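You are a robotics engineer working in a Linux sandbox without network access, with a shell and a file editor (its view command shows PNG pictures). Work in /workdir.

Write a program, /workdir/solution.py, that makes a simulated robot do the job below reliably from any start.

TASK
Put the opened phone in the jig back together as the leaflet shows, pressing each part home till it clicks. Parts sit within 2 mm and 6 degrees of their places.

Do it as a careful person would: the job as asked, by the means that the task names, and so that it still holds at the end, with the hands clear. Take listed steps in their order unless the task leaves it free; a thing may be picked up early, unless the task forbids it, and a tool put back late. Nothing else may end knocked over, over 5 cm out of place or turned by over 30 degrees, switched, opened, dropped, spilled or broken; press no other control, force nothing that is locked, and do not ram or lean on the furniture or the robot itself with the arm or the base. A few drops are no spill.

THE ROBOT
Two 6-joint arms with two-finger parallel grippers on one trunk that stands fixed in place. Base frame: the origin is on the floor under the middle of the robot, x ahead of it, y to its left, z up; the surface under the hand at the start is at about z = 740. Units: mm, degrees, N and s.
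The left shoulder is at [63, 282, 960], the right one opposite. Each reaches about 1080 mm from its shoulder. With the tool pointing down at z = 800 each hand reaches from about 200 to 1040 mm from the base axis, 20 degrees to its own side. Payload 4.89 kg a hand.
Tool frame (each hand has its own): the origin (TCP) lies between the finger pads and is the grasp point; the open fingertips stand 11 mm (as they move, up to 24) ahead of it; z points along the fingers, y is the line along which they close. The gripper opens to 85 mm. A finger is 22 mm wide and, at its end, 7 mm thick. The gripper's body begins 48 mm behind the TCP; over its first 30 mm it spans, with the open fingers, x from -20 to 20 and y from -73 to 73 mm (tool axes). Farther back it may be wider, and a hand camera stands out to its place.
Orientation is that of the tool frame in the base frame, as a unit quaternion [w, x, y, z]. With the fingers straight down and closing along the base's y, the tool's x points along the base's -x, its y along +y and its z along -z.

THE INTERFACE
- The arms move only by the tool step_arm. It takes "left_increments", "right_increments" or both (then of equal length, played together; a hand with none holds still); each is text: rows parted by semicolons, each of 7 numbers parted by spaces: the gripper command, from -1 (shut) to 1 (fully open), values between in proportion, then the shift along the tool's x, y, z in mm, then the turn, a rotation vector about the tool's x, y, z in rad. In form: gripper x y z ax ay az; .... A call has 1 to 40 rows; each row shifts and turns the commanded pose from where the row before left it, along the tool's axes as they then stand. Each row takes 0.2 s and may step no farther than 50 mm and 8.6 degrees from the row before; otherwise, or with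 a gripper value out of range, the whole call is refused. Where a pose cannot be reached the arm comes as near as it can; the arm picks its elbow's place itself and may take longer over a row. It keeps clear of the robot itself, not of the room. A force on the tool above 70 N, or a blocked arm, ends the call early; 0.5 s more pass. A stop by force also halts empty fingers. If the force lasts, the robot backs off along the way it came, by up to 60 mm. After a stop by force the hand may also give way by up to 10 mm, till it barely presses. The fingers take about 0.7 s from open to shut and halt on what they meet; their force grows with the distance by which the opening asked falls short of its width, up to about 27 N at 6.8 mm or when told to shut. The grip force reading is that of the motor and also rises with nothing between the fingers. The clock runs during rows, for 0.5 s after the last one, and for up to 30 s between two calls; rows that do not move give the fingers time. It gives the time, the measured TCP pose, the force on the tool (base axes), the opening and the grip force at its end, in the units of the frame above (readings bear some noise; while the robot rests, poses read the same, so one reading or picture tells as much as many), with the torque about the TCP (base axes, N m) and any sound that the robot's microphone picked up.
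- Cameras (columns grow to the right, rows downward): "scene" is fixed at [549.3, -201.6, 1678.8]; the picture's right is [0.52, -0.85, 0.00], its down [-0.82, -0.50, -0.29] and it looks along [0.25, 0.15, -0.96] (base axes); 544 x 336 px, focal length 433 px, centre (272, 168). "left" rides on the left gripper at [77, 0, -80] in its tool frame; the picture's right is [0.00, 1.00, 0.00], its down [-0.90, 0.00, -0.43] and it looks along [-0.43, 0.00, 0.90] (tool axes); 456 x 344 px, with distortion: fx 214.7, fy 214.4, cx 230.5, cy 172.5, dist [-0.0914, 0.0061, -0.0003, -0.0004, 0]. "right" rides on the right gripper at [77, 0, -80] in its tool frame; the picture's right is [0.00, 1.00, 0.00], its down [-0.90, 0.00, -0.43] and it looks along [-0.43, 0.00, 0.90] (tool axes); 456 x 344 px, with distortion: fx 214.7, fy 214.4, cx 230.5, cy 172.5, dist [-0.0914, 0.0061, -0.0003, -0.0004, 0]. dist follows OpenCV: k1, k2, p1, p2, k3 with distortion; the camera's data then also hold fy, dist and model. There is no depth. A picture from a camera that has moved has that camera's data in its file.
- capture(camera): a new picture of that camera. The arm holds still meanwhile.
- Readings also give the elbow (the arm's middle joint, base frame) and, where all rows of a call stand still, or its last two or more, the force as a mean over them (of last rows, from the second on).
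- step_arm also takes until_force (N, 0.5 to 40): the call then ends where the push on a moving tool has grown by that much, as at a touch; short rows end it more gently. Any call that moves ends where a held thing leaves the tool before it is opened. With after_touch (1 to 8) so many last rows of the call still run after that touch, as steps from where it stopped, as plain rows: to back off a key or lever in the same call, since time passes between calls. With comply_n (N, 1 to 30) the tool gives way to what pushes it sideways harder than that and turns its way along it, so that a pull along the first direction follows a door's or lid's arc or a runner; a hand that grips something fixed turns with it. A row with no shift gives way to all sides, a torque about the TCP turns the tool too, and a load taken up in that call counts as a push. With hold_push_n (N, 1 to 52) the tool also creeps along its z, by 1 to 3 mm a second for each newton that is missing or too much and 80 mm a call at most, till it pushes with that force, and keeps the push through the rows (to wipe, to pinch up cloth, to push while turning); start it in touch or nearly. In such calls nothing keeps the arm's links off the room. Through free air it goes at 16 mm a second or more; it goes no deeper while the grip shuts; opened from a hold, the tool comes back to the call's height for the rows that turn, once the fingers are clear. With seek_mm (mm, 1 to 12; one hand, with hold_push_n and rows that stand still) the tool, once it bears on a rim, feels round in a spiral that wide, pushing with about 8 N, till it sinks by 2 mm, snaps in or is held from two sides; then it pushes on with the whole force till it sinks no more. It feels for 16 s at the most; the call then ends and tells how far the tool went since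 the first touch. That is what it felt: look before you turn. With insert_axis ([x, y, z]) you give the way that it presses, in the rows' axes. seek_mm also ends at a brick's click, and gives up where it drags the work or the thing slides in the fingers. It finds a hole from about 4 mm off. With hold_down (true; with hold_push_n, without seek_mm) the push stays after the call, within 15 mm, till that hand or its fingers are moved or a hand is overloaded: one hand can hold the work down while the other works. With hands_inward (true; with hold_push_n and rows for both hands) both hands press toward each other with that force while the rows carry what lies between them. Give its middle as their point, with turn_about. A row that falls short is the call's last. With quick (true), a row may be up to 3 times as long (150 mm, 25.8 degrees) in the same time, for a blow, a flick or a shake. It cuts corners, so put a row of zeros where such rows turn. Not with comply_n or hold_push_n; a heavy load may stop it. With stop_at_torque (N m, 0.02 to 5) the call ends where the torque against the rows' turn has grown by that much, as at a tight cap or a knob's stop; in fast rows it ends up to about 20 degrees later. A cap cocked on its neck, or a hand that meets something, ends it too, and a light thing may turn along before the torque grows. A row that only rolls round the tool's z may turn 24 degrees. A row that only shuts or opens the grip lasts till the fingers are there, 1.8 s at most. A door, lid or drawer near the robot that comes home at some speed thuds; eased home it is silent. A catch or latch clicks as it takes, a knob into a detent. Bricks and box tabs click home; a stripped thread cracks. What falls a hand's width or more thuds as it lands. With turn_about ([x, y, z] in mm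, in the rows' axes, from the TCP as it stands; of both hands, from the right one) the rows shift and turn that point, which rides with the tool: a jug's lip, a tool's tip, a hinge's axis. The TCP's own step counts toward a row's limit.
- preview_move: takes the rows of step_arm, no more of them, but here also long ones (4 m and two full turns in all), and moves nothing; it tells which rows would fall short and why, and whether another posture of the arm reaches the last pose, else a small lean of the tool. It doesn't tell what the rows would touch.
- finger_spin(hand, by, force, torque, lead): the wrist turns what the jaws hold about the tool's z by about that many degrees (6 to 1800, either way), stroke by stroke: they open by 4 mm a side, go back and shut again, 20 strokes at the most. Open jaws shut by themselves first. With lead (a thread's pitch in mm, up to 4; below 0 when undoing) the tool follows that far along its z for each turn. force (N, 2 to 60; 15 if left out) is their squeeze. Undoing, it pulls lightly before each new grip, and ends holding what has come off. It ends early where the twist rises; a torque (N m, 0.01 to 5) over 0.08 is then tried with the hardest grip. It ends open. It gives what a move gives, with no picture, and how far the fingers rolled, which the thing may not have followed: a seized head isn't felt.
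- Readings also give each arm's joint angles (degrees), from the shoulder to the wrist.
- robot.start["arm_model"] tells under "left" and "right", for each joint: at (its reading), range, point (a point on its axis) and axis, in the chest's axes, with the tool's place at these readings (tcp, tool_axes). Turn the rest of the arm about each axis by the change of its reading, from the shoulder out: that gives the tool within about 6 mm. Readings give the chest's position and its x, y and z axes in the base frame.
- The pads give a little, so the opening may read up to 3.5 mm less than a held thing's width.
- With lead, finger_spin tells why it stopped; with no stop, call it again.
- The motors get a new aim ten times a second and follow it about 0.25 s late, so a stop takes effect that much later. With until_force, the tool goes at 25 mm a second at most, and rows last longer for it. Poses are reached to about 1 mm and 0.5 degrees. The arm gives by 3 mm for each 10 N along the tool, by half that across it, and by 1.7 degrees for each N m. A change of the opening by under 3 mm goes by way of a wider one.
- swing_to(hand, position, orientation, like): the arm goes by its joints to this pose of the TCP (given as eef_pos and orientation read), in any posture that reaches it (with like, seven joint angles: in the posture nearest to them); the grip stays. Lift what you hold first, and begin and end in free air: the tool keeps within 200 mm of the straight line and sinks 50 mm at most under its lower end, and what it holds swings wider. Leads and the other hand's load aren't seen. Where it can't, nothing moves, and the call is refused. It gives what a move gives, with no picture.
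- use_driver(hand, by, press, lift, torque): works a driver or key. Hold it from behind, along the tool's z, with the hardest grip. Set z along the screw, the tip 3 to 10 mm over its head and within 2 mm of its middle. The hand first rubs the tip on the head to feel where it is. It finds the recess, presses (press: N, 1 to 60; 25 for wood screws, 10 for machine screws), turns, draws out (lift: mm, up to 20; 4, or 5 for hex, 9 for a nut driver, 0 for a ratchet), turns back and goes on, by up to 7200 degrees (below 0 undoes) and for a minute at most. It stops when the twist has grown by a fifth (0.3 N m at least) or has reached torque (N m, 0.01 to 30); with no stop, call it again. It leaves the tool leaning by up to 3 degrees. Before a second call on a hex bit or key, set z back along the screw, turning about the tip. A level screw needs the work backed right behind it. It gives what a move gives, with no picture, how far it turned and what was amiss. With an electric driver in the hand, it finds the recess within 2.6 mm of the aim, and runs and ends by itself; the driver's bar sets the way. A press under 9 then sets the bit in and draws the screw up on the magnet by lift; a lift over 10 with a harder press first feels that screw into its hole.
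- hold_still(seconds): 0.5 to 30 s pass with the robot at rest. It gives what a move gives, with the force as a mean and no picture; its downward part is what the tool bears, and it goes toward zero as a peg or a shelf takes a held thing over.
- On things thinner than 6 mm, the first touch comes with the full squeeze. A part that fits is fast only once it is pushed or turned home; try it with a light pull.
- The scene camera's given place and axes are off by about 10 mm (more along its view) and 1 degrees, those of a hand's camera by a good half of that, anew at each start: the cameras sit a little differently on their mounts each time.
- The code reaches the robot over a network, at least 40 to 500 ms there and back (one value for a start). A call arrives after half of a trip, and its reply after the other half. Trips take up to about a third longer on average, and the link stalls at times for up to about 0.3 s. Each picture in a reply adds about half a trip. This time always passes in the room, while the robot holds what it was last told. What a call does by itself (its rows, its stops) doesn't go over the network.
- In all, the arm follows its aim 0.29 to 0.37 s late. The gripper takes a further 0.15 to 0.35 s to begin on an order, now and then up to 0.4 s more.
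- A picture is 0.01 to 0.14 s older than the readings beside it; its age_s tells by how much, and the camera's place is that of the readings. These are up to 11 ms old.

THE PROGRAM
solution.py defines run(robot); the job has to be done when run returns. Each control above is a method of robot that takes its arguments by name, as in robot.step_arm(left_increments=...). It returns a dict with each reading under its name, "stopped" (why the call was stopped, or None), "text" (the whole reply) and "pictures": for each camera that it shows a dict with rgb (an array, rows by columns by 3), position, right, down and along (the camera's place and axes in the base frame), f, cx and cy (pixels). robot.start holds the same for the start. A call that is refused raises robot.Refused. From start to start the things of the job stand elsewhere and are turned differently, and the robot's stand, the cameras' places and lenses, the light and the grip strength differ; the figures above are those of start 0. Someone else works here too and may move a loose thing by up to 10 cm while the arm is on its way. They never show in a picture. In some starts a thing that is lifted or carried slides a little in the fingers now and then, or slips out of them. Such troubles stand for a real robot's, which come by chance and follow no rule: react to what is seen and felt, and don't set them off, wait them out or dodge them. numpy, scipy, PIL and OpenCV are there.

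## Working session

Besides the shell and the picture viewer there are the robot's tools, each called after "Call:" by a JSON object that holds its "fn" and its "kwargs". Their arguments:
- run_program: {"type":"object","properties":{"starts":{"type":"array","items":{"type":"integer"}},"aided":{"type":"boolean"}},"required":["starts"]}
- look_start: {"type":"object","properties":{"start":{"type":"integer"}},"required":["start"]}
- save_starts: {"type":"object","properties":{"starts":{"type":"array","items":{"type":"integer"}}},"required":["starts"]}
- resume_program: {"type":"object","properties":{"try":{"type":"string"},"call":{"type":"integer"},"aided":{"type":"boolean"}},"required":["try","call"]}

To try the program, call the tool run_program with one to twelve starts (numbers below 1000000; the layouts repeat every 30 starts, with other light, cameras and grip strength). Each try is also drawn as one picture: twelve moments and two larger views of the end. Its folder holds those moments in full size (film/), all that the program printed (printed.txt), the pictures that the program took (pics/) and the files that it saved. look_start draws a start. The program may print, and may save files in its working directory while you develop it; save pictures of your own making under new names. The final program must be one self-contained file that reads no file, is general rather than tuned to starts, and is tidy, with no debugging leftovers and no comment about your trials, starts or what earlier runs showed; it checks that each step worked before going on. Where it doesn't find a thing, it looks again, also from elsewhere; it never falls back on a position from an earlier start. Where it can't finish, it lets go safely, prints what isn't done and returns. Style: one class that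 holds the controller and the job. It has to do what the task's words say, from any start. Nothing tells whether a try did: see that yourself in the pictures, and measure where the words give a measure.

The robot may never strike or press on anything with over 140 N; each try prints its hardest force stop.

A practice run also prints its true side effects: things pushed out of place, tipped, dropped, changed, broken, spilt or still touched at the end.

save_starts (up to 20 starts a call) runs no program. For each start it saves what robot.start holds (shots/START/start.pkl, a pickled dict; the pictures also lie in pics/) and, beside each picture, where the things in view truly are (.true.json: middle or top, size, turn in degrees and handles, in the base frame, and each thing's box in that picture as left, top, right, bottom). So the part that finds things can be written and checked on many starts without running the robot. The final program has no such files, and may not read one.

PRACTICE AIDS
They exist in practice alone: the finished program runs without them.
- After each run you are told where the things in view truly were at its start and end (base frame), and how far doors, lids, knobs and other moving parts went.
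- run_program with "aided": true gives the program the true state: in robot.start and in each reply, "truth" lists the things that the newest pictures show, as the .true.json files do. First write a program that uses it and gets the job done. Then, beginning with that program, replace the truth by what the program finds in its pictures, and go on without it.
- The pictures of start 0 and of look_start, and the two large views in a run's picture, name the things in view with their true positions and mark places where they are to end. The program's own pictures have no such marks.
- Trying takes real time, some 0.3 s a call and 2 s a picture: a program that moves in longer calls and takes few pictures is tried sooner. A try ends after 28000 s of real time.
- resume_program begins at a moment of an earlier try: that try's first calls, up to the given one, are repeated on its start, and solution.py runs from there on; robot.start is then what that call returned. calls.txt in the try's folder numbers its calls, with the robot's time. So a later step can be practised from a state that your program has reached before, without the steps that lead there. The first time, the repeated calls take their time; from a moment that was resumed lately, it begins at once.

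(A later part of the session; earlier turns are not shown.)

View /workdir/tmp/scenes0.png

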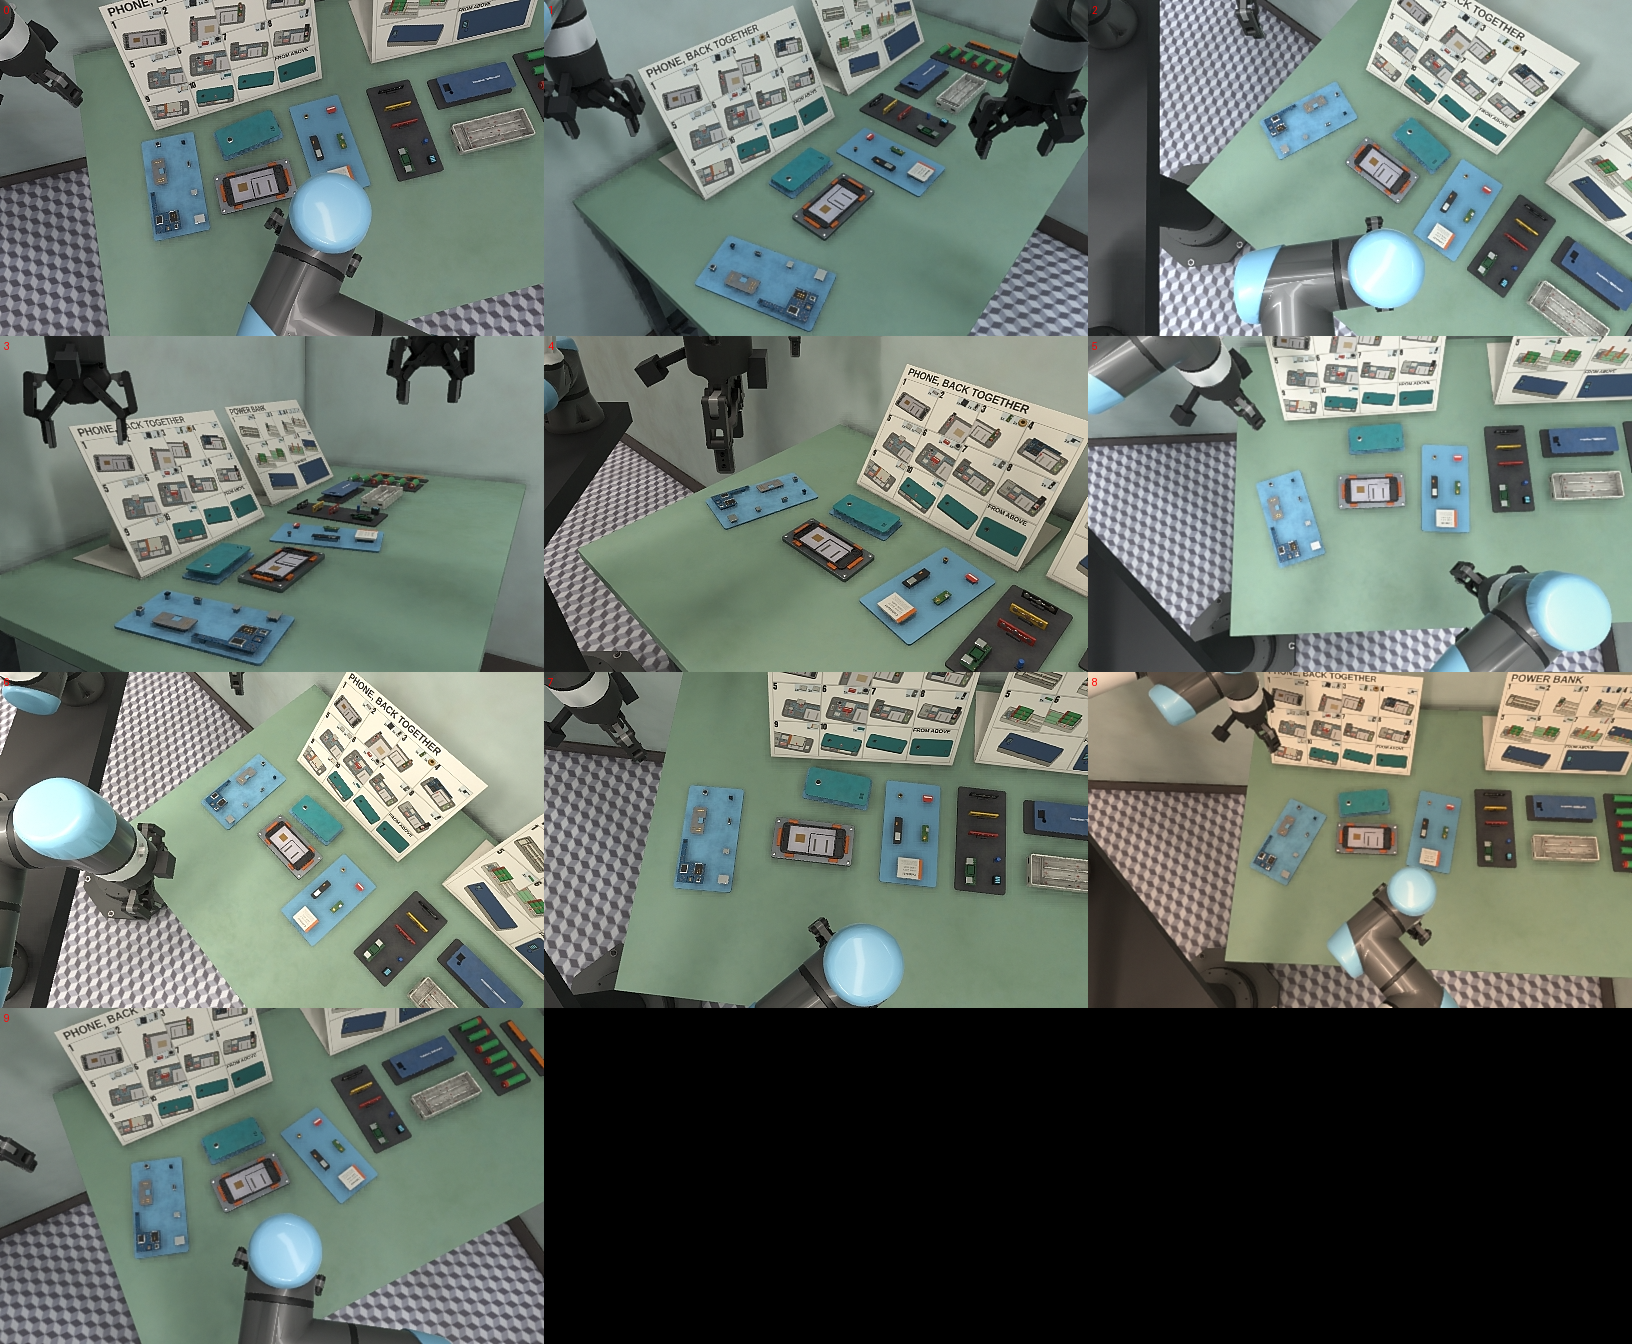

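```bash
cd /workdir; python3 -c "
import pickle,json,numpy as np
rel={}
for k in range(30):
    th={}
    s=pickle.load(open(f'shots/{k}/start.pkl','rb'))
    for c in ['scene','left','right']:
        for t in json.load(open(f'shots/{k}/pics/000_{c}.true.json'))['things']:
            th[t['name']+('' if 'rest' not in t['name'] else str(t['size'][0])+str(t['centre']))]=t
    def g(n):
        t=th.get(n)
        return (t['centre'],t['yaw']) if t else None
    print(k,'H',g('open handset'),'MB',g('blue main board'),'BAT',g('orange-tipped battery'),'COV',g('teal back cover'),'LF',g('phone leaflet'))
    print('     L',s['left_eef_pos'],'R',s['right_eef_pos'],s['chest position'],s['chest axes'][0],'f',s['pictures']['left']['f'],s['pictures']['right']['f'],s['pictures']['left']['rgb'].shape,s['pictures']['scene']['rgb'].shape,s['pictures']['scene']['position'])
"
```

```text
0 H ([742.0, -50.0, 754.0], -45.0) MB ([592.0, 90.0, 754.0], 43.0) BAT ([855.0, -206.0, 756.0], 137.0) COV ([840.0, 30.0, 758.0], -36.0) LF ([959.0, 162.0, 873.0], -40.0)
     L [660.2, 299.6, 1007.2] R [645.9, -219.2, 1006.4] [0.1, 0.2, 960.0] [1.0, -0.0002, 0.0] f 214.7 214.7 (344, 456, 3) (336, 544, 3) [ 549.3 -201.6 1678.8]
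1 H ([742.0, -50.0, 754.0], -45.0) MB ([517.0, 57.0, 754.0], 62.0) BAT ([819.0, -259.0, 756.0], 136.0) COV ([847.0, 16.0, 758.0], -44.0) LF ([988.0, 137.0, 873.0], -48.0)
     L [686.9, 337.8, 1017.3] R [571.3, -285.9, 1037.9] [-0.0, 0.1, 960.2] [1.0, -0.0002, 0.0] f 214.7 214.7 (344, 456, 3) (336, 544, 3) [  81.2   50.5 1469.3]
2 H ([742.0, -50.0, 754.0], -45.0) MB ([501.0, 111.0, 754.0], 23.0) BAT ([866.0, -236.0, 756.0], 138.0) COV ([855.0, 4.0, 758.0], -52.0) LF None
     L [519.3, 211.3, 1071.8] R [690.7, -272.5, 1039.5] [-0.0, 0.1, 959.9] [1.0, -0.0002, 0.0] f 214.7 214.7 (344, 456, 3) (336, 544, 3) [ 660.9 -267.1 1712.4]
3 H None MB ([528.0, 83.0, 754.0], 52.0) BAT ([837.0, -263.0, 756.0], 148.0) COV ([789.0, 63.0, 758.0], -38.0) LF ([981.0, 127.0, 873.0], -45.0)
     L [683.8, 259.7, 1005.6] R [673.9, -282.0, 1053.0] [-0.2, 0.1, 960.0] [1.0, -0.0002, 0.0] f 214.7 214.7 (344, 456, 3) (336, 544, 3) [ -22.3  163.5 1088.3]
4 H ([742.0, -50.0, 754.0], -45.0) MB ([533.0, 119.0, 754.0], 30.0) BAT ([857.0, -218.0, 756.0], 127.0) COV ([830.0, 51.0, 758.0], -41.0) LF None
     L [675.7, 337.5, 1032.3] R [606.5, -228.2, 1078.5] [-0.0, 0.1, 959.8] [1.0, -0.0002, 0.0] f 214.7 214.7 (344, 456, 3) (336, 544, 3) [ 708.6 -752.3 1368.9]
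5 H ([742.0, -50.0, 754.0], -45.0) MB ([493.0, 19.0, 754.0], 61.0) BAT ([818.0, -242.0, 756.0], 131.0) COV ([858.0, 39.0, 758.0], -43.0) LF ([945.0, 188.0, 873.0], -43.0)
     L [632.9, 196.6, 1046.5] R [679.1, -360.4, 1032.2] [-0.0, 0.0, 959.9] [1.0, -0.0002, 0.0] f 214.7 214.7 (344, 456, 3) (336, 544, 3) [ 562.8 -194.4 1683.4]
6 H ([742.0, -50.0, 754.0], -45.0) MB ([540.0, 91.0, 754.0], 47.0) BAT ([793.0, -248.0, 756.0], 134.0) COV ([815.0, 35.0, 758.0], -42.0) LF ([966.0, 140.0, 873.0], -47.0)
     L [598.3, 305.9, 989.1] R [512.3, -227.2, 1080.0] [-0.0, 0.0, 959.9] [1.0, -0.0002, 0.0] f 214.7 214.7 (344, 456, 3) (336, 544, 3) [ 731.9 -335.6 1662.6]
7 H ([742.0, -50.0, 754.0], -45.0) MB ([511.0, 74.0, 754.0], 47.0) BAT ([867.0, -227.0, 756.0], 135.0) COV ([864.0, 14.0, 758.0], -50.0) LF None
     L [561.3, 233.3, 1021.5] R [616.8, -279.6, 994.5] [0.1, -0.1, 960.0] [1.0, -0.0002, 0.0] f 214.7 214.7 (344, 456, 3) (336, 544, 3) [ 574.9 -244.7 1730.3]
8 H ([742.0, -50.0, 754.0], -45.0) MB ([510.0, 103.0, 754.0], 20.0) BAT ([832.0, -213.0, 756.0], 125.0) COV ([811.0, 37.0, 758.0], -37.0) LF ([907.0, 231.0, 873.0], -48.0)
     L [660.6, 235.1, 1047.2] R [606.0, -294.7, 1017.5] [0.1, 0.1, 960.2] [1.0, -0.0002, 0.0] f 214.7 214.7 (344, 456, 3) (336, 544, 3) [ 430.3 -352.9 2007.7]
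9 H ([742.0, -50.0, 754.0], -45.0) MB ([551.0, 131.0, 754.0], 27.0) BAT ([831.0, -280.0, 756.0], 147.0) COV ([831.0, 28.0, 758.0], -45.0) LF None
     L [554.0, 288.0, 1078.3] R [529.3, -184.7, 992.1] [-0.2, -0.2, 960.0] [1.0, -0.0002, 0.0] f 214.7 214.7 (344, 456, 3) (336, 544, 3) [ 458.2 -187.3 1702.9]
10 H ([742.0, -50.0, 754.0], -45.0) MB ([566.0, 50.0, 754.0], 56.0) BAT ([780.0, -238.0, 756.0], 123.0) COV ([834.0, 42.0, 758.0], -45.0) LF ([940.0, 179.0, 873.0], -49.0)
     L [559.5, 284.8, 996.6] R [634.9, -334.7, 996.8] [0.0, 0.2, 960.0] [1.0, -0.0002, 0.0] f 214.7 214.7 (344, 456, 3) (336, 544, 3) [ 584.9 -135.  1709.1]
11 H ([742.0, -49.0, 754.0], -45.0) MB ([512.0, -14.0, 754.0], 52.0) BAT ([817.0, -250.0, 756.0], 124.0) COV ([789.0, 52.0, 758.0], -46.0) LF ([911.0, 218.0, 873.0], -49.0)
     L [532.6, 174.3, 1067.7] R [563.0, -271.5, 1001.5] [-0.0, -0.0, 960.0] [1.0, 0.0, 0.0] f 214.7 214.7 (344, 456, 3) (336, 544, 3) [ 588.1 -191.5 1729.3]
12 H ([742.0, -49.0, 754.0], -45.0) MB ([507.0, 27.0, 754.0], 65.0) BAT ([842.0, -243.0, 756.0], 130.0) COV ([804.0, 93.0, 758.0], -44.0) LF ([980.0, 157.0, 873.0], -45.0)
     L [700.9, 286.7, 1039.3] R [532.4, -261.6, 1009.3] [-0.0, -0.1, 960.1] [1.0, 0.0, 0.0] f 214.7 214.7 (344, 456, 3) (336, 544, 3) [  -1.7  175.2 1256.4]
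13 H ([742.0, -50.0, 754.0], -45.0) MB ([549.0, 88.0, 754.0], 39.0) BAT ([832.0, -266.0, 756.0], 151.0) COV ([816.0, 31.0, 758.0], -41.0) LF None
     L [584.5, 268.8, 1054.8] R [512.8, -226.0, 1035.9] [-0.1, 0.1, 960.0] [1.0, -0.0002, 0.0] f 214.7 214.7 (344, 456, 3) (336, 544, 3) [ 464.3 -134.9 1686.8]
14 H ([742.0, -50.0, 754.0], -45.0) MB ([509.0, 15.0, 754.0], 57.0) BAT ([802.0, -240.0, 756.0], 128.0) COV ([829.0, 20.0, 758.0], -38.0) LF None
     L [529.8, 182.8, 1051.6] R [664.0, -352.7, 1075.9] [0.0, -0.1, 959.9] [1.0, -0.0002, 0.0] f 214.7 214.7 (344, 456, 3) (336, 544, 3) [ 610.1 -152.9 1704.5]
15 H ([742.0, -50.0, 754.0], -45.0) MB ([515.0, 14.0, 754.0], 64.0) BAT ([810.0, -283.0, 756.0], 139.0) COV ([835.0, 0.0, 758.0], -46.0) LF ([970.0, 176.0, 873.0], -43.0)
     L [601.5, 292.2, 1019.2] R [586.8, -263.7, 1006.6] [0.0, 0.2, 960.0] [1.0, -0.0002, 0.0] f 214.7 214.7 (344, 456, 3) (336, 544, 3) [ 698.8 -370.9 1677.1]
16 H ([742.0, -50.0, 754.0], -45.0) MB ([551.0, 47.0, 754.0], 74.0) BAT ([868.0, -181.0, 756.0], 139.0) COV ([865.0, 54.0, 758.0], -41.0) LF ([911.0, 237.0, 873.0], -44.0)
     L [682.4, 288.7, 989.8] R [619.9, -243.1, 1018.0] [-0.0, 0.1, 959.9] [1.0, -0.0002, 0.0] f 214.7 214.7 (344, 456, 3) (336, 544, 3) [  34.   -15.6 1331.6]
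17 H ([742.0, -50.0, 754.0], -45.0) MB ([594.0, 144.0, 754.0], 28.0) BAT ([806.0, -269.0, 756.0], 144.0) COV ([914.0, 1.0, 758.0], -42.0) LF None
     L [684.6, 356.8, 1017.7] R [519.1, -211.2, 1087.0] [-0.2, -0.0, 960.1] [1.0, -0.0002, 0.0] f 214.7 214.7 (344, 456, 3) (336, 544, 3) [ 443.9  -24.3 1713.3]
18 H ([742.0, -50.0, 754.0], -45.0) MB ([546.0, 133.0, 754.0], 34.0) BAT ([811.0, -276.0, 756.0], 149.0) COV ([816.0, 30.0, 758.0], -42.0) LF ([921.0, 183.0, 873.0], -45.0)
     L [658.1, 368.8, 1027.0] R [535.8, -165.3, 1037.5] [0.0, -0.0, 960.0] [1.0, -0.0002, 0.0] f 214.7 214.7 (344, 456, 3) (336, 544, 3) [ 594.6 -186.2 1743.7]
19 H ([742.0, -50.0, 754.0], -45.0) MB ([549.0, 38.0, 754.0], 53.0) BAT ([860.0, -235.0, 756.0], 151.0) COV ([835.0, 34.0, 758.0], -47.0) LF ([947.0, 177.0, 873.0], -46.0)
     L [646.5, 217.6, 996.3] R [647.7, -267.8, 1028.9] [0.2, -0.1, 959.8] [1.0, -0.0002, 0.0] f 214.7 214.7 (344, 456, 3) (336, 544, 3) [ 748.2 -325.8 1646.8]
20 H ([742.0, -50.0, 754.0], -45.0) MB ([523.0, 56.0, 754.0], 66.0) BAT ([855.0, -216.0, 756.0], 141.0) COV ([810.0, 39.0, 758.0], -42.0) LF None
     L [517.7, 214.8, 1040.4] R [529.7, -183.4, 1043.2] [-0.1, 0.1, 960.0] [1.0, -0.0002, 0.0] f 214.7 214.7 (344, 456, 3) (336, 544, 3) [ 642.8 -223.8 1730.5]
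21 H ([742.0, -50.0, 754.0], -45.0) MB ([547.0, 28.0, 754.0], 59.0) BAT ([836.0, -248.0, 756.0], 133.0) COV ([851.0, 16.0, 758.0], -37.0) LF None
     L [590.1, 278.9, 1060.1] R [648.8, -328.4, 1057.8] [0.3, 0.1, 960.1] [1.0, -0.0002, 0.0] f 214.7 214.7 (344, 456, 3) (336, 544, 3) [ 516.5 -164.6 1708.9]
22 H ([742.0, -50.0, 754.0], -45.0) MB ([498.0, 54.0, 754.0], 54.0) BAT ([801.0, -279.0, 756.0], 129.0) COV ([819.0, 45.0, 758.0], -49.0) LF ([927.0, 192.0, 873.0], -50.0)
     L [645.8, 269.1, 1087.0] R [641.1, -203.0, 1038.2] [0.0, 0.1, 960.2] [1.0, -0.0002, 0.0] f 214.7 214.7 (344, 456, 3) (336, 544, 3) [-1.9200e+01 -1.0000e+00  1.3105e+03]
23 H ([742.0, -50.0, 754.0], -45.0) MB ([510.0, 78.0, 754.0], 40.0) BAT ([814.0, -251.0, 756.0], 128.0) COV ([813.0, 59.0, 758.0], -34.0) LF None
     L [517.0, 216.5, 1082.3] R [659.4, -308.5, 989.1] [-0.1, -0.2, 960.1] [1.0, -0.0002, 0.0] f 214.7 214.7 (344, 456, 3) (336, 544, 3) [ 716.3 -365.5 1663.3]
24 H ([742.0, -50.0, 754.0], -45.0) MB ([515.0, 107.0, 754.0], 34.0) BAT ([842.0, -258.0, 756.0], 141.0) COV ([816.0, 51.0, 758.0], -52.0) LF ([914.0, 235.0, 873.0], -42.0)
     L [609.1, 230.5, 1052.9] R [656.8, -205.0, 1013.0] [0.1, -0.1, 960.0] [1.0, -0.0002, 0.0] f 214.7 214.7 (344, 456, 3) (336, 544, 3) [ -55.1  110.5 1090. ]
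25 H ([742.0, -50.0, 754.0], -45.0) MB ([589.0, 94.0, 754.0], 48.0) BAT ([872.0, -221.0, 756.0], 131.0) COV ([874.0, 22.0, 758.0], -47.0) LF ([975.0, 154.0, 873.0], -42.0)
     L [600.4, 292.9, 985.0] R [630.6, -255.0, 1038.1] [0.0, 0.2, 959.9] [1.0, -0.0002, 0.0] f 214.7 214.7 (344, 456, 3) (336, 544, 3) [ 385.9  -68.6 1675.1]
26 H ([742.0, -50.0, 754.0], -45.0) MB ([583.0, 94.0, 754.0], 56.0) BAT ([816.0, -267.0, 756.0], 126.0) COV ([851.0, 38.0, 758.0], -20.0) LF None
     L [555.8, 228.1, 1043.2] R [715.1, -339.8, 1009.6] [-0.1, 0.1, 960.1] [1.0, -0.0002, 0.0] f 214.7 214.7 (344, 456, 3) (336, 544, 3) [ 452.3 -198.9 1682. ]
27 H ([742.0, -50.0, 754.0], -45.0) MB ([503.0, 81.0, 754.0], 25.0) BAT ([808.0, -231.0, 756.0], 122.0) COV ([842.0, 45.0, 758.0], -45.0) LF None
     L [570.6, 191.1, 1033.3] R [529.7, -183.2, 1004.4] [-0.0, 0.1, 960.0] [1.0, -0.0002, 0.0] f 214.7 214.7 (344, 456, 3) (336, 544, 3) [ 815.8 -358.5 1707.7]
28 H ([742.0, -50.0, 754.0], -45.0) MB ([549.0, 88.0, 754.0], 64.0) BAT ([829.0, -250.0, 756.0], 147.0) COV ([814.0, 73.0, 758.0], -50.0) LF None
     L [669.7, 259.0, 1066.1] R [556.9, -206.6, 1087.1] [-0.0, 0.0, 960.1] [1.0, -0.0002, 0.0] f 214.7 214.7 (344, 456, 3) (336, 544, 3) [ 100.7   96.  1447.8]
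29 H ([742.0, -50.0, 754.0], -45.0) MB ([560.0, 104.0, 754.0], 50.0) BAT ([834.0, -243.0, 756.0], 134.0) COV ([848.0, 3.0, 758.0], -64.0) LF ([967.0, 155.0, 873.0], -47.0)
     L [666.5, 321.1, 1090.5] R [519.4, -210.5, 1054.8] [-0.1, -0.0, 960.1] [1.0, -0.0002, 0.0] f 214.7 214.7 (344, 456, 3) (336, 544, 3) [ 537.9 -137.  1746.8]
```

Call:
{"fn": "look_start", "kwargs": {"start": 4}}

```text
time_s: 0.0
left_eef_pos: [675.7, 337.5, 1032.3]
left_orientation: [0.0, 0.0, 1.0, 0.0]
left_ft_force: [0.5, 0.3, -0.8]
left_moment: [-0.02, 0.03, 0.02]
left_opening: 85.3
left_grasp_force: 0.0
left_joint angles: [-4.8, 17.2, 0.0, 86.4, 103.6, 90.0, -4.8]
left_elbow: [186.1, 426.9, 1366.5]
right_eef_pos: [606.5, -228.2, 1078.5]
right_orientation: [0.0, 0.0, 1.0, 0.0]
right_ft_force: [0.1, -0.3, 0.1]
right_moment: [0.02, 0.0, -0.01]
right_opening: 85.2
right_grasp_force: 0.2
right_joint angles: [6.0, 10.3, 0.0, 88.2, 98.4, 90.0, 6.0]
right_elbow: [134.6, -405.5, 1379.9]
chest position: [-0.0, 0.1, 959.8]
chest axes: [[1.0, -0.0002, 0.0], [0.0002, 1.0, 0.0], [0.0, 0.0, 1.0]]
pictures: runs/003_start4/pics/000_scene.png, runs/003_start4/pics/000_right.png, runs/003_start4/pics/000_left.png
```

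```bash
cd /workdir; python3 -c "
import pickle,cv2
s=pickle.load(open('shots/4/start.pkl','rb'))
im=s['pictures']['scene']['rgb'][20:230,300:544,::-1]
cv2.imwrite('tmp/a.png',cv2.resize(im,None,fx=5,fy=5,interpolation=cv2.INTER_CUBIC))
"
```

```text
(no output)
```

View /workdir/tmp/a.png

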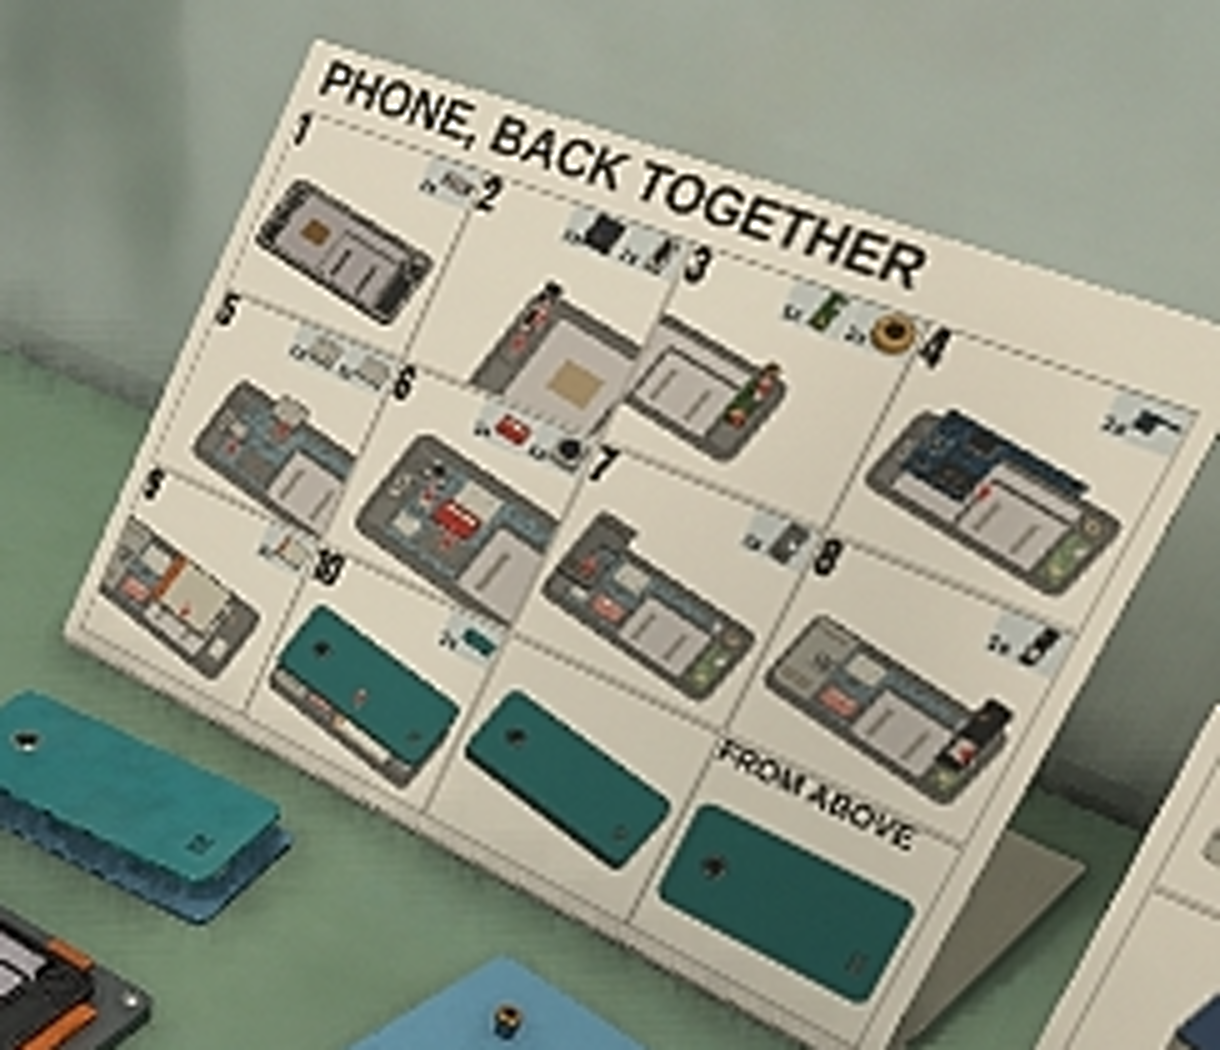

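View /workdir/runs/003_start4/pics/000_scene.png

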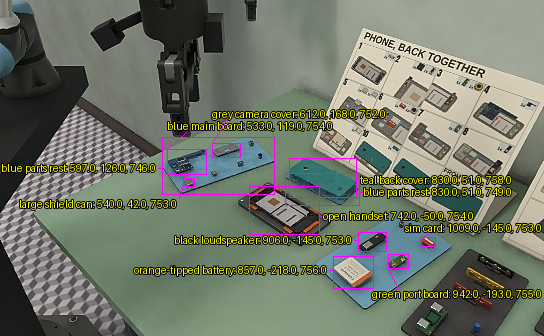

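```bash
cd /workdir; mkdir -p dev; cat > dev/lib.py <<'EOF'
import numpy as np, pickle, time, os
from scipy.spatial.transform import Rotation as Rot
def q2R(q): return Rot.from_quat([q[1],q[2],q[3],q[0]]).as_matrix()
def R2q(R):
    x,y,z,w=Rot.from_matrix(R).as_quat(); return [w,x,y,z]
def Rz(d): return Rot.from_euler('z',d,degrees=True).as_matrix()
def Ry(d): return Rot.from_euler('y',d,degrees=True).as_matrix()
def Rx(d): return Rot.from_euler('x',d,degrees=True).as_matrix()
DOWN=np.diag([-1.,1,-1])
def down(yaw): return Rz(yaw)@DOWN
CAM_T=np.array([77.,0,-80]); 
CAM_R=np.array([[0,1,0],[-0.9023,0,-0.4311],[-0.4311,0,0.9023]]).T
class Dev:
    def __init__(s,robot):
        s.r=robot; s.last=robot.start; s.grip={'left':1.,'right':1.}; s.log=[]
        s.cmd={h:s.pose(h) for h in s.grip}
    def pose(s,h): return np.array(s.last[h+'_eef_pos'],float),q2R(s.last[h+'_orientation'])
    def rows(s,h,p,R,step=40,ang=8,g=None,frm=None):
        p0,R0=frm or s.pose(h)
        if g is None: g=s.grip[h]
        rv=Rot.from_matrix(R0.T@R).as_rotvec()
        n=int(max(1,np.ceil(np.linalg.norm(p-p0)/step),np.ceil(np.degrees(np.linalg.norm(rv))/ang)))
        out=[];Rc=R0
        for i in range(n):
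            out.append([g,*(Rc.T@(p-p0)/n),*(rv/n)])
            Rc=Rc@Rot.from_rotvec(rv/n).as_matrix()
        return out
    def send(s,h,rows,**kw):
        for i in range(0,len(rows),40):
            txt='; '.join(' '.join('%.5f'%v for v in r) for r in rows[i:i+40])
            s.last=s.r.step_arm(**{h+'_increments':txt},**kw)
            s.grip[h]=rows[i:i+40][-1][0]
            if s.last['stopped']: print('STOP',s.last['stopped']);break
        return s.last
    def move(s,h,p,R,step=40,ang=8,g=None,**kw):
        p=np.array(p,float)
        s.send(h,s.rows(h,p,R,step,ang,g),**kw)
        q,Q=s.pose(h)
        print('move',h,np.round(p,1),'err',np.round(q-p,2),np.round(np.degrees(Rot.from_matrix(Q@R.T).as_rotvec()),2),'t',s.last['time_s'],'pics',list(s.last.get('pictures',{})))
        return s.last
    def cam_to(s,h,c,look,yaw,**kw):
        """camera at c looking at look; yaw: heading of picture's down"""
        c=np.array(c,float);a=np.array(look,float)-c;a/=np.linalg.norm(a)
        d=Rz(yaw)@np.array([1.,0,0]); r=np.cross(d,a); r/=np.linalg.norm(r); d=np.cross(a,r)
        R=np.c_[r,d,a]@CAM_R.T
        return s.move(h,c-R@CAM_T,R,**kw)
    def snap(s,h,name):
        rep=s.r.capture(camera=h); s.last=rep if h+'_eef_pos' in rep else s.last
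        d={k:v for k,v in rep.items()}
        d['name']=name; d['hand']=h
        pickle.dump(d,open(name+'.pkl','wb'))
        return rep
EOF
cat > dev/e1.py <<'EOF'
def run(robot):
    print(os.getcwd(), [k for k in dir(robot) if not k.startswith('_')])
    d=Dev(robot)
    T={t['name']:t for t in robot.start['truth']}
    h='right'
    H=np.array(T['open handset']['centre'])
    d.move('left',[450,450,1050],down(0))
    print(d.last['text'])
    # handset from above, camera vertical
    for i,(z,yaw) in enumerate([(300,45),(180,45),(140,45),(140,-45)]):
        d.cam_to(h,H+[0,0,z],H,yaw); rep=d.snap(h,f'hand{i}')
    print(rep['text']); print(rep.keys())
    for n in ['blue main board','grey camera cover','earpiece','large shield can','teal back cover','black loudspeaker','orange-tipped battery','sim card']:
        if n not in T: 
            T.update({t['name']:t for t in d.last.get('truth',[])})
        if n not in T: continue
        P=np.array(T[n]['centre'])
        p,R=d.pose(h); d.move(h,p+[0,0,30],R)
        d.cam_to(h,P+[-25,-25,135],P,45); d.snap(h,n.replace(' ','_'))
    p,R=d.pose(h); d.move(h,[700,-100,900],down(45))
    # leaflet
    L=np.array(T['phone leaflet']['centre']); yaw=T['phone leaflet']['yaw']
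    ex=Rz(yaw)@[1,0,0]; ey=Rz(yaw)@[0,1,0]
    lean=np.radians(25); up=np.array([0,0,np.cos(lean)])+ey*np.sin(lean); nrm=-ey*np.cos(lean)+np.array([0,0,np.sin(lean)])
    C=L-ey*35
    for j,v in enumerate([70,-10]):
        for i,u in enumerate([140,0,-140] if j==0 else [-140,0,140]):
            t=C+ex*u+up*v
            c=t+nrm*175+[0,0,20]
            d.cam_to(h,c,t-[0,0,30*j],yaw+90); d.snap(h,f'leaf{j}{i}')
EOF
cat dev/lib.py dev/e1.py > solution.py
```

```text
(no output)
```

Call:
{"fn": "run_program", "kwargs": {"starts": [0], "aided": true}}

```text
start 0: the program ran to its end; ended at 69 s after 46 calls; force stops 0; side effects: none; picture: runs/004_start0/film.png
truly, at the start (base frame, mm): earpiece middle [708.0, 107.0, 755.0], turned -47.0 degrees; green port board middle [933.0, -166.0, 755.0], turned -43.0 degrees; blue main board middle [592.0, 90.0, 754.0], turned 43.0 degrees; large shield can middle [615.0, 16.0, 753.0], turned -47.0 degrees; small shield can middle [659.0, 59.0, 753.0], turned -47.0 degrees; large camera middle [711.0, 195.0, 755.0], turned -47.0 degrees; sim card middle [991.0, -108.0, 753.0], turned -43.0 degrees; grey camera cover middle [659.0, 154.0, 752.0], turned -47.0 degrees; black loudspeaker middle [890.0, -125.0, 753.0], turned -43.0 degrees; orange-tipped battery middle [855.0, -206.0, 756.0], turned 137.0 degrees; teal back cover middle [840.0, 30.0, 758.0], turned -36.0 degrees; open handset middle [742.0, -50.0, 754.0], turned -45.0 degrees; blue parts rest middle [653.0, 111.0, 746.0], turned -47.0 degrees; phone leaflet middle [959.0, 162.0, 873.0], turned -40.0 degrees; blue parts rest middle [913.0, -144.0, 746.0], turned -43.0 degrees; blue parts rest middle [840.0, 30.0, 749.0], turned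 -36.0 degrees
truly, at the end (base frame, mm): earpiece middle [708.0, 107.0, 755.0], turned -47.0 degrees; small camera middle [745.0, 147.0, 755.0], turned -47.0 degrees; coin motor middle [946.0, -65.0, 755.0], turned -43.0 degrees; green port board middle [933.0, -166.0, 755.0], turned -43.0 degrees; blue main board middle [592.0, 90.0, 754.0], turned 43.0 degrees; large shield can middle [615.0, 16.0, 753.0], turned -47.0 degrees; small shield can middle [659.0, 59.0, 753.0], turned -47.0 degrees; large camera middle [711.0, 195.0, 755.0], turned -47.0 degrees; sim card middle [991.0, -108.0, 753.0], turned -43.0 degrees; grey camera cover middle [659.0, 154.0, 752.0], turned -47.0 degrees; black loudspeaker middle [890.0, -125.0, 753.0], turned -43.0 degrees; orange-tipped battery middle [855.0, -206.0, 756.0], turned 137.0 degrees; teal back cover middle [840.0, 30.0, 758.0], turned -36.0 degrees; phone leaflet middle [959.0, 162.0, 873.0], turned -40.0 degrees; blue parts rest middle [840.0, 30.0, 749.0], turned -36.0 degrees; blue parts rest middle [913.0, -144.0, 746.0], turned -43.0 degrees
 right [766.7 -25.3 948.6] err [-13.34 -19.54   5.08] [ 0.97 -2.68 -4.29] t 5.2 pics []
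move right [766.7 -25.3 828.6] err [-1.34  0.66 -1.42] [ 0.13 -0.33  0.23] t 8.0 pics []
move right [766.7 -25.3 788.6] err [1.76 0.66 0.68] [-0.05  0.11  0.23] t 10.9 pics []
move right [766.7 -74.7 788.6] err [-0.34 -2.56 -0.52] [ 0.15  0.48 -0.49] t 15.1 pics []
taken
dict_keys(['stopped', 'text', 'taken', 'truth', 'pictures'])
move right [766.4 -77.3 818.1] err [ 0.5 -0.8  0.4] [ 0.01 -0.03  0.15] t 18.0 pics []
move right [609.8 107.8 795.9] err [-1.11  1.09 -0.62] [-0.14 -0.24 -0.2 ] t 21.5 pics []
move right [608.7 108.9 825.3] err [ 0.5  0.2 -0.5] [ 0.07  0.14 -0.06] t 23.5 pics []
move right [676.8 171.8 793.9] err [-1.51 -0.11 -1.02] [-0.05 -0.06  0.26] t 25.1 pics []
move right [675.3 171.7 822.9] err [1.  0.5 0.7] [ 0.04 -0.11  0.  ] t 27.2 pics []
move right [725.8 124.8 796.9] err [ 1.39  1.29 -0.82] [0.01 0.08 0.14] t 28.8 pics []
move right [727.2 126.1 826.1] err [0.  0.2 1.1] [ 0.04 -0.11  0.  ] t 30.8 pics []
move right [632.8  33.8 794.9] err [-2.41 -0.21  1.58] [-0.02  0.05 -0.27] t 32.9 pics []
move right [630.4  33.6 826.5] err [ 1.1  0.6 -0.2] [0. 0. 0.] t 34.8 pics []
move right [857.8  47.8 799.9] err [-54.01  -6.51   3.78] [ 0.1  -0.13  0.25] t 37.2 pics []
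move right [803.8  41.3 833.7] err [-2.8 -0.1 -2.1] [ 0.19 -0.17 -0.  ] t 39.3 pics []
move right [ 907.8 -107.2  794.9] err [-106.61  148.59   37.48] [ 0.34 -0.4   0.25] t 40.5 pics []
move right [801.2  41.4 862.4] err [ -1.5  -0.9 -10.5] [ 0.13 -0.33 -0.14] t 42.6 pics []
move right [ 872.8 -188.2  797.9] err [-1.41 -3.41  2.18] [ 0.26  0.28 -0.3 ] t 45.0 pics []
move right [ 871.4 -191.6  830.1] err [ 0.5  0.8 -0.2] [-0.18 -0.2  -0.08] t 47.1 pics []
move right [1008.8  -90.2  794.9] err [-107.61  -79.51   26.98] [ 0.3  -0.06 -0.02] t 48.7 pics []
move right [ 700. -100.  900.] err [-1.4  1.3 -0.4] [-0.23 -0.34 -0.08] t 51.9 pics []
move right [1030.6   29.5 1006.8] err [-73.06 -29.58 -24.79] [-5.38  4.92 -1.01] t 54.8 pics []
move right [ 923.3  119.5 1006.8] err [-1.61 -0.37 -1.69] [-0.12  0.05 -0.09] t 58.0 pics []
move right [ 816.1  209.5 1006.8] err [2.64 1.64 0.21] [-0.02 -0.18 -0.08] t 60.7 pics []
move right [791.8 180.6 920.6] err [-0.51  0.15  0.23] [ 0.17  0.27 -0.01] t 63.1 pics []
move right [899.1  90.6 920.6] err [0.34 0.64 0.13] [-0.35  0.27  0.02] t 65.7 pics []
move right [1.0063e+03 6.0000e-01 9.2060e+02] err [-53.4   44.43  -0.27] [ 0.37 -0.16 -0.  ] t 68.1 pics []
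```

```bash
cd /workdir; ls runs/004_start0 runs/004_start0/*/ | head -80; head -c 2500 runs/004_start0/printed.txt; head -8 runs/004_start0/calls.txt | cut -c1-300
```

```text
runs/004_start0:
black_loudspeaker.pkl
blue_main_board.pkl
calls.txt
earpiece.pkl
film
film.png
grey_camera_cover.pkl
hand0.pkl
hand1.pkl
hand2.pkl
hand3.pkl
large_shield_can.pkl
leaf00.pkl
leaf01.pkl
leaf02.pkl
leaf10.pkl
leaf11.pkl
leaf12.pkl
orange-tipped_battery.pkl
pics
printed.txt
sim_card.pkl
solution.py
teal_back_cover.pkl

runs/004_start0/film/:
00_0s.png
01_5s.png
02_11s.png
03_18s.png
04_24s.png
05_29s.png
06_41s.png
07_47s.png
08_55s.png
09_61s.png
10_67s.png
11_69s.png

runs/004_start0/pics/:
000_left.json
000_left.png
000_right.json
000_right.png
000_scene.json
000_scene.png
004_right.json
004_right.png
006_right.json
006_right.png
009_right.json
009_right.png
011_right.json
011_right.png
015_right.json
015_right.png
019_right.json
019_right.png
023_right.json
023_right.png
026_right.json
026_right.png
030_right.json
030_right.png
034_right.json
034_right.png
037_right.json
037_right.png
041_right.json
041_right.png
045_right.json
045_right.png
047_right.json
047_right.png
050_right.json
050_right.png
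052_right.json
052_right.png
054_right.json
/workdir/runs/004_start0 ['Refused', 'start']
move left [ 450.  450. 1050.] err [-0.4 -1.5  0.2] [-0.11 -0.23  0.  ] t 2.3 pics []
time_s: 2.3
left_eef_pos: [449.6, 448.5, 1050.2]
left_orientation: [0.002, 0.0, 1.0, -0.001]
left_ft_force: [-0.6, 1.3, -0.1]
left_moment: [-0.01, -0.01, 0.02]
left_opening: 85.0
left_grasp_force: 0.0
left_joint angles: [-24.4, -16.1, 0.0, 117.4, 101.3, 89.8, -24.4]
left_elbow: [-44.6, 364.7, 1366.5]
right_eef_pos: [645.8, -219.1, 1006.5]
right_orientation: [0.0, 0.0, 1.0, 0.0]
right_ft_force: [0.5, -0.2, 0.3]
right_moment: [0.02, 0.01, 0.02]
right_opening: 84.9
right_grasp_force: 0.1
right_joint angles: [6.4, 17.8, 0.0, 89.4, 107.2, 90.0, 6.4]
right_elbow: [187.2, -397.7, 1361.4]
left joints allow a turn about the tool's z of: [150.0, -200.0]
chest position: [0.0, 0.2, 960.0]
chest axes: [[1.0, 0.0001, 0.0001], [-0.0001, 1.0, 0.0], [-0.0001, 0.0, 1.0]]
move right [766.7 -25.3 948.6] err [-13.34 -19.54   5.08] [ 0.97 -2.68 -4.29] t 5.2 pics []
move right [766.7 -25.3 828.6] err [-1.34  0.66 -1.42] [ 0.13 -0.33  0.23] t 8.0 pics []
move right [766.7 -25.3 788.6] err [1.76 0.66 0.68] [-0.05  0.11  0.23] t 10.9 pics []
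move right [766.7 -74.7 788.6] err [-0.34 -2.56 -0.52] [ 0.15  0.48 -0.49] t 15.1 pics []
taken
dict_keys(['stopped', 'text', 'taken', 'truth', 'pictures'])
move right [766.4 -77.3 818.1] err [ 0.5 -0.8  0.4] [ 0.01 -0.03  0.15] t 18.0 pics []
move right [609.8 107.8 795.9] err [-1.11  1.09 -0.62] [-0.14 -0.24 -0.2 ] t 21.5 pics []
move right [608.7 108.9 825.3] err [ 0.5  0.2 -0.5] [ 0.07  0.14 -0.06] t 23.5 pics []
move right [676.8 171.8 793.9] err [-1.51 -0.11 -1.02] [-0.05 -0.06  0.26] t 25.1 pics []
move right [675.3 171.7 822.9] err [1.  0.5 0.7] [ 0.04 -0.11  0.  ] t 27.2 pics []
move right [725.8 124.8 796.9] err [ 1.39  1.29 -0.82] [0.01 0.08 0.14] t 28.8 pics []
move right [727.2 126.1 826.1] err [0.  0.2 1.1] [ 0.04 -0.11  0.  ] t 30.8 pics []
move right [632.8  33.8 794.9] err [-2.41 -0.21  1.58] [-0.02  0.05 -0.27] t 32.9 pics []
move right [630.4  33.6 826.5] err [ 1.1  0.6 -0.2] [0. 0. 0.] t 34.8 pics []
move right [857.8  47.8 799.9] err [-54.01  -6.51   3.78] [ 0.1  -0.13  0.25] t 37.2 pics []
move right [803.8  41.3 833.7] err [-2.8 -0.1 -2.1] [ 0.19 -0.17 -0.  ] t 39.3 pics []
move right [ 907.8 -107.2  794.9] err [-106.61  148.59   37.48] [ 0.34 -0.4   0.25] t 40.5 pics []
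move right [801.2  41.4 862.4] err [ -1.5  -0.9 -10.5] [ 0.13 -0.33 -0.14] t 42.6 pics []
move right [ 872.8 -188.2  797.9] 1 2.3 s step_arm
2 5.2 s step_arm
3 5.7 s capture
4 8.0 s step_arm
5 8.4 s capture
6 10.9 s step_arm
7 11.4 s capture
8 15.1 s step_arm
```

```bash
cd /workdir; cat > dev/show.py <<'EOF'
import sys,pickle,cv2,numpy as np
def load(p):
    if p.endswith('.png'): return cv2.imread(p)
    d=pickle.load(open(p,'rb')); return list(d['pictures'].values())[0]['rgb'][:,:,::-1].copy()
if __name__=='__main__':
    sc=float(sys.argv[1]); cols=int(sys.argv[2]); ims=[cv2.resize(load(p),None,fx=sc,fy=sc,interpolation=cv2.INTER_CUBIC) for p in sys.argv[3:]]
    while len(ims)%cols: ims.append(ims[0]*0)
    cv2.imwrite('/workdir/tmp/a.png',np.vstack([np.hstack(ims[i:i+cols]) for i in range(0,len(ims),cols)]))
EOF
r=runs/004_start0; python3 dev/show.py 2 2 $r/leaf02.pkl $r/leaf01.pkl $r/leaf10.pkl $r/leaf11.pkl
```

```text
(no output)
```

View /workdir/tmp/a.png

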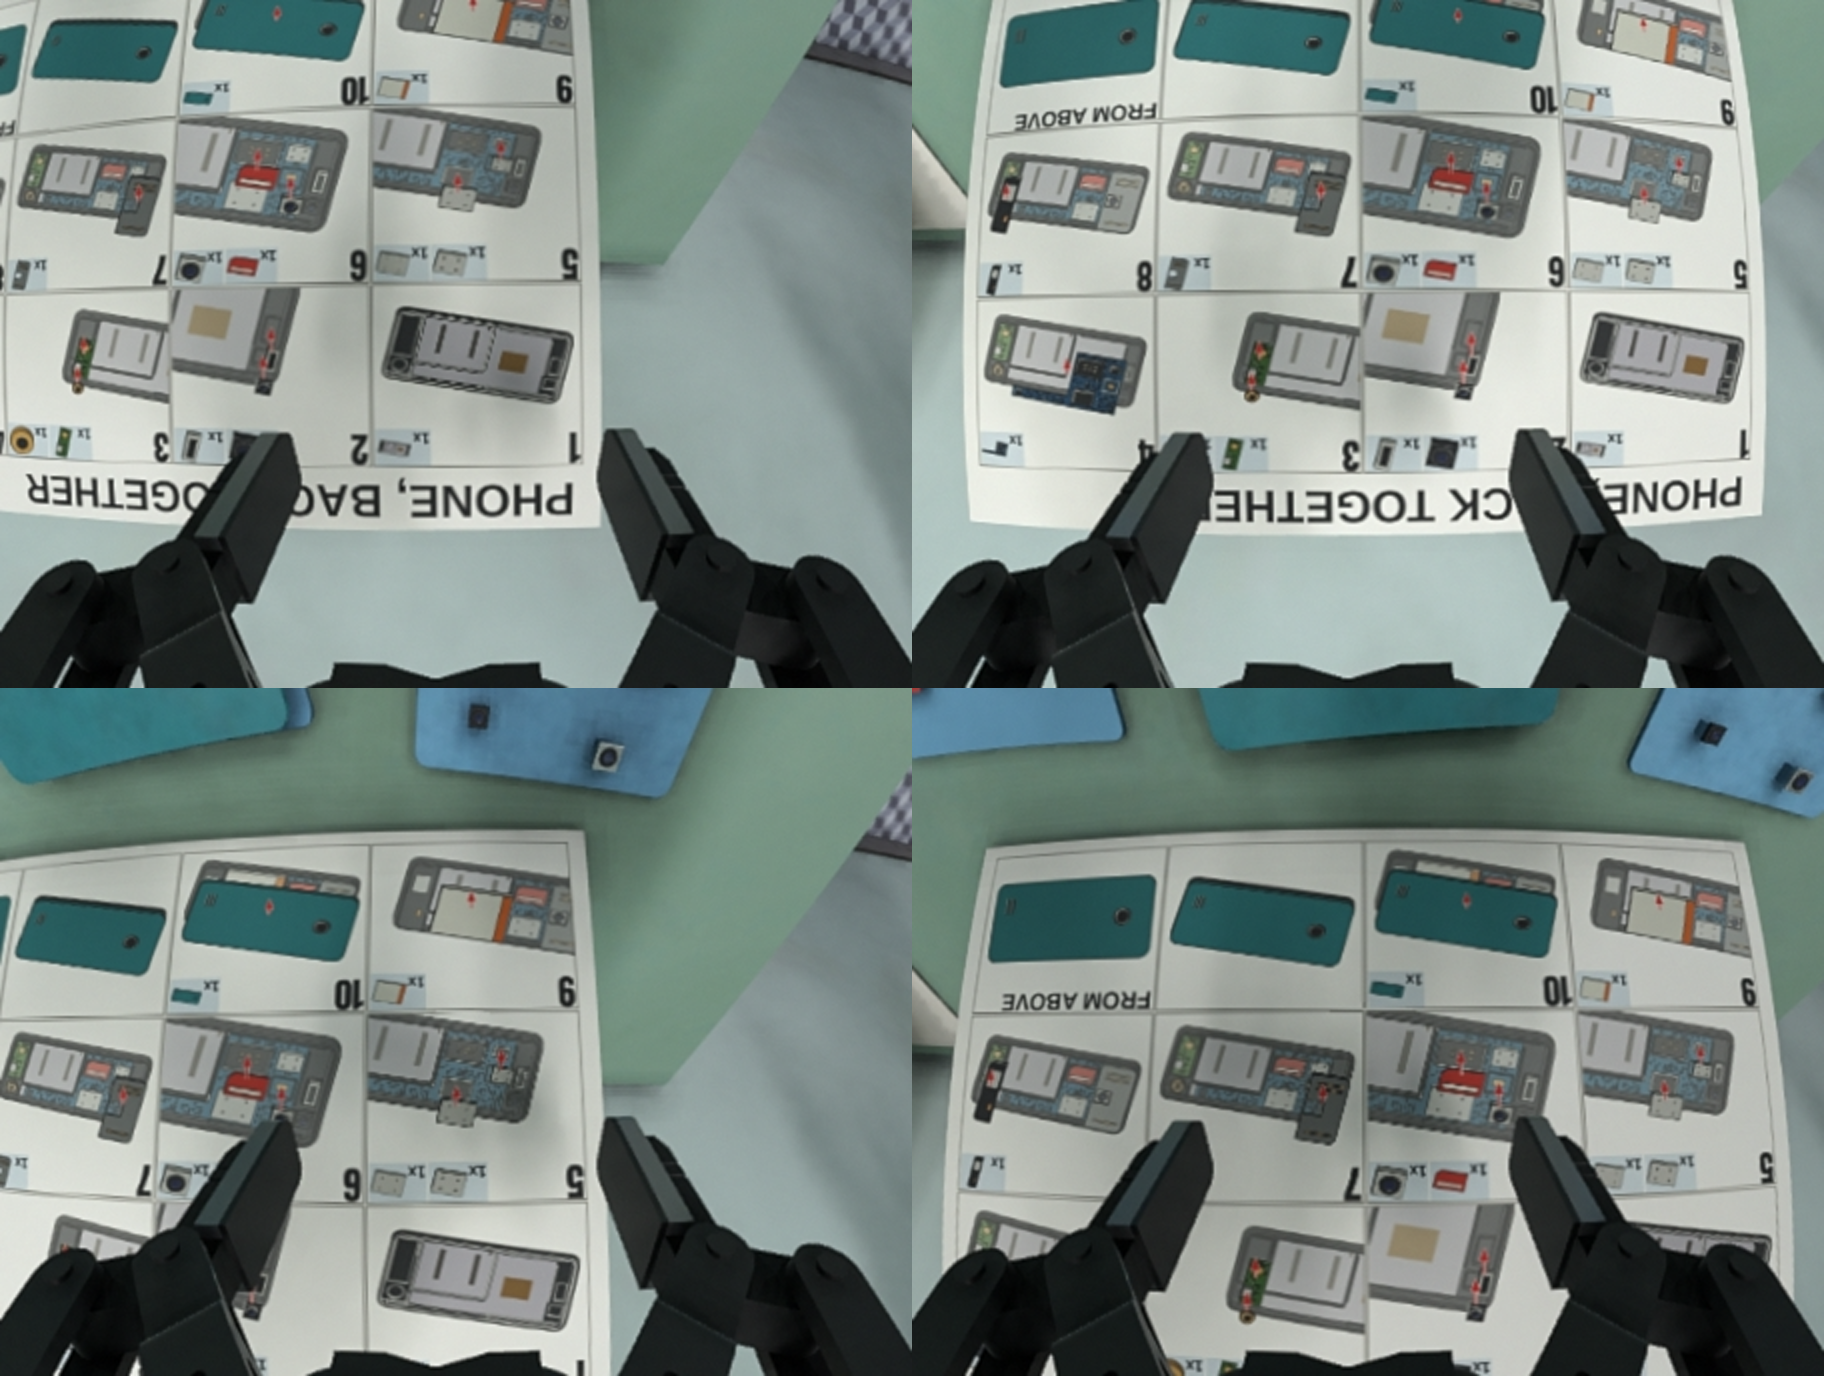

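```bash
cd /workdir; r=runs/004_start0; python3 dev/show.py 2 2 $r/hand2.pkl $r/blue_main_board.pkl $r/earpiece.pkl $r/orange-tipped_battery.pkl
```

```text
(no output)
```

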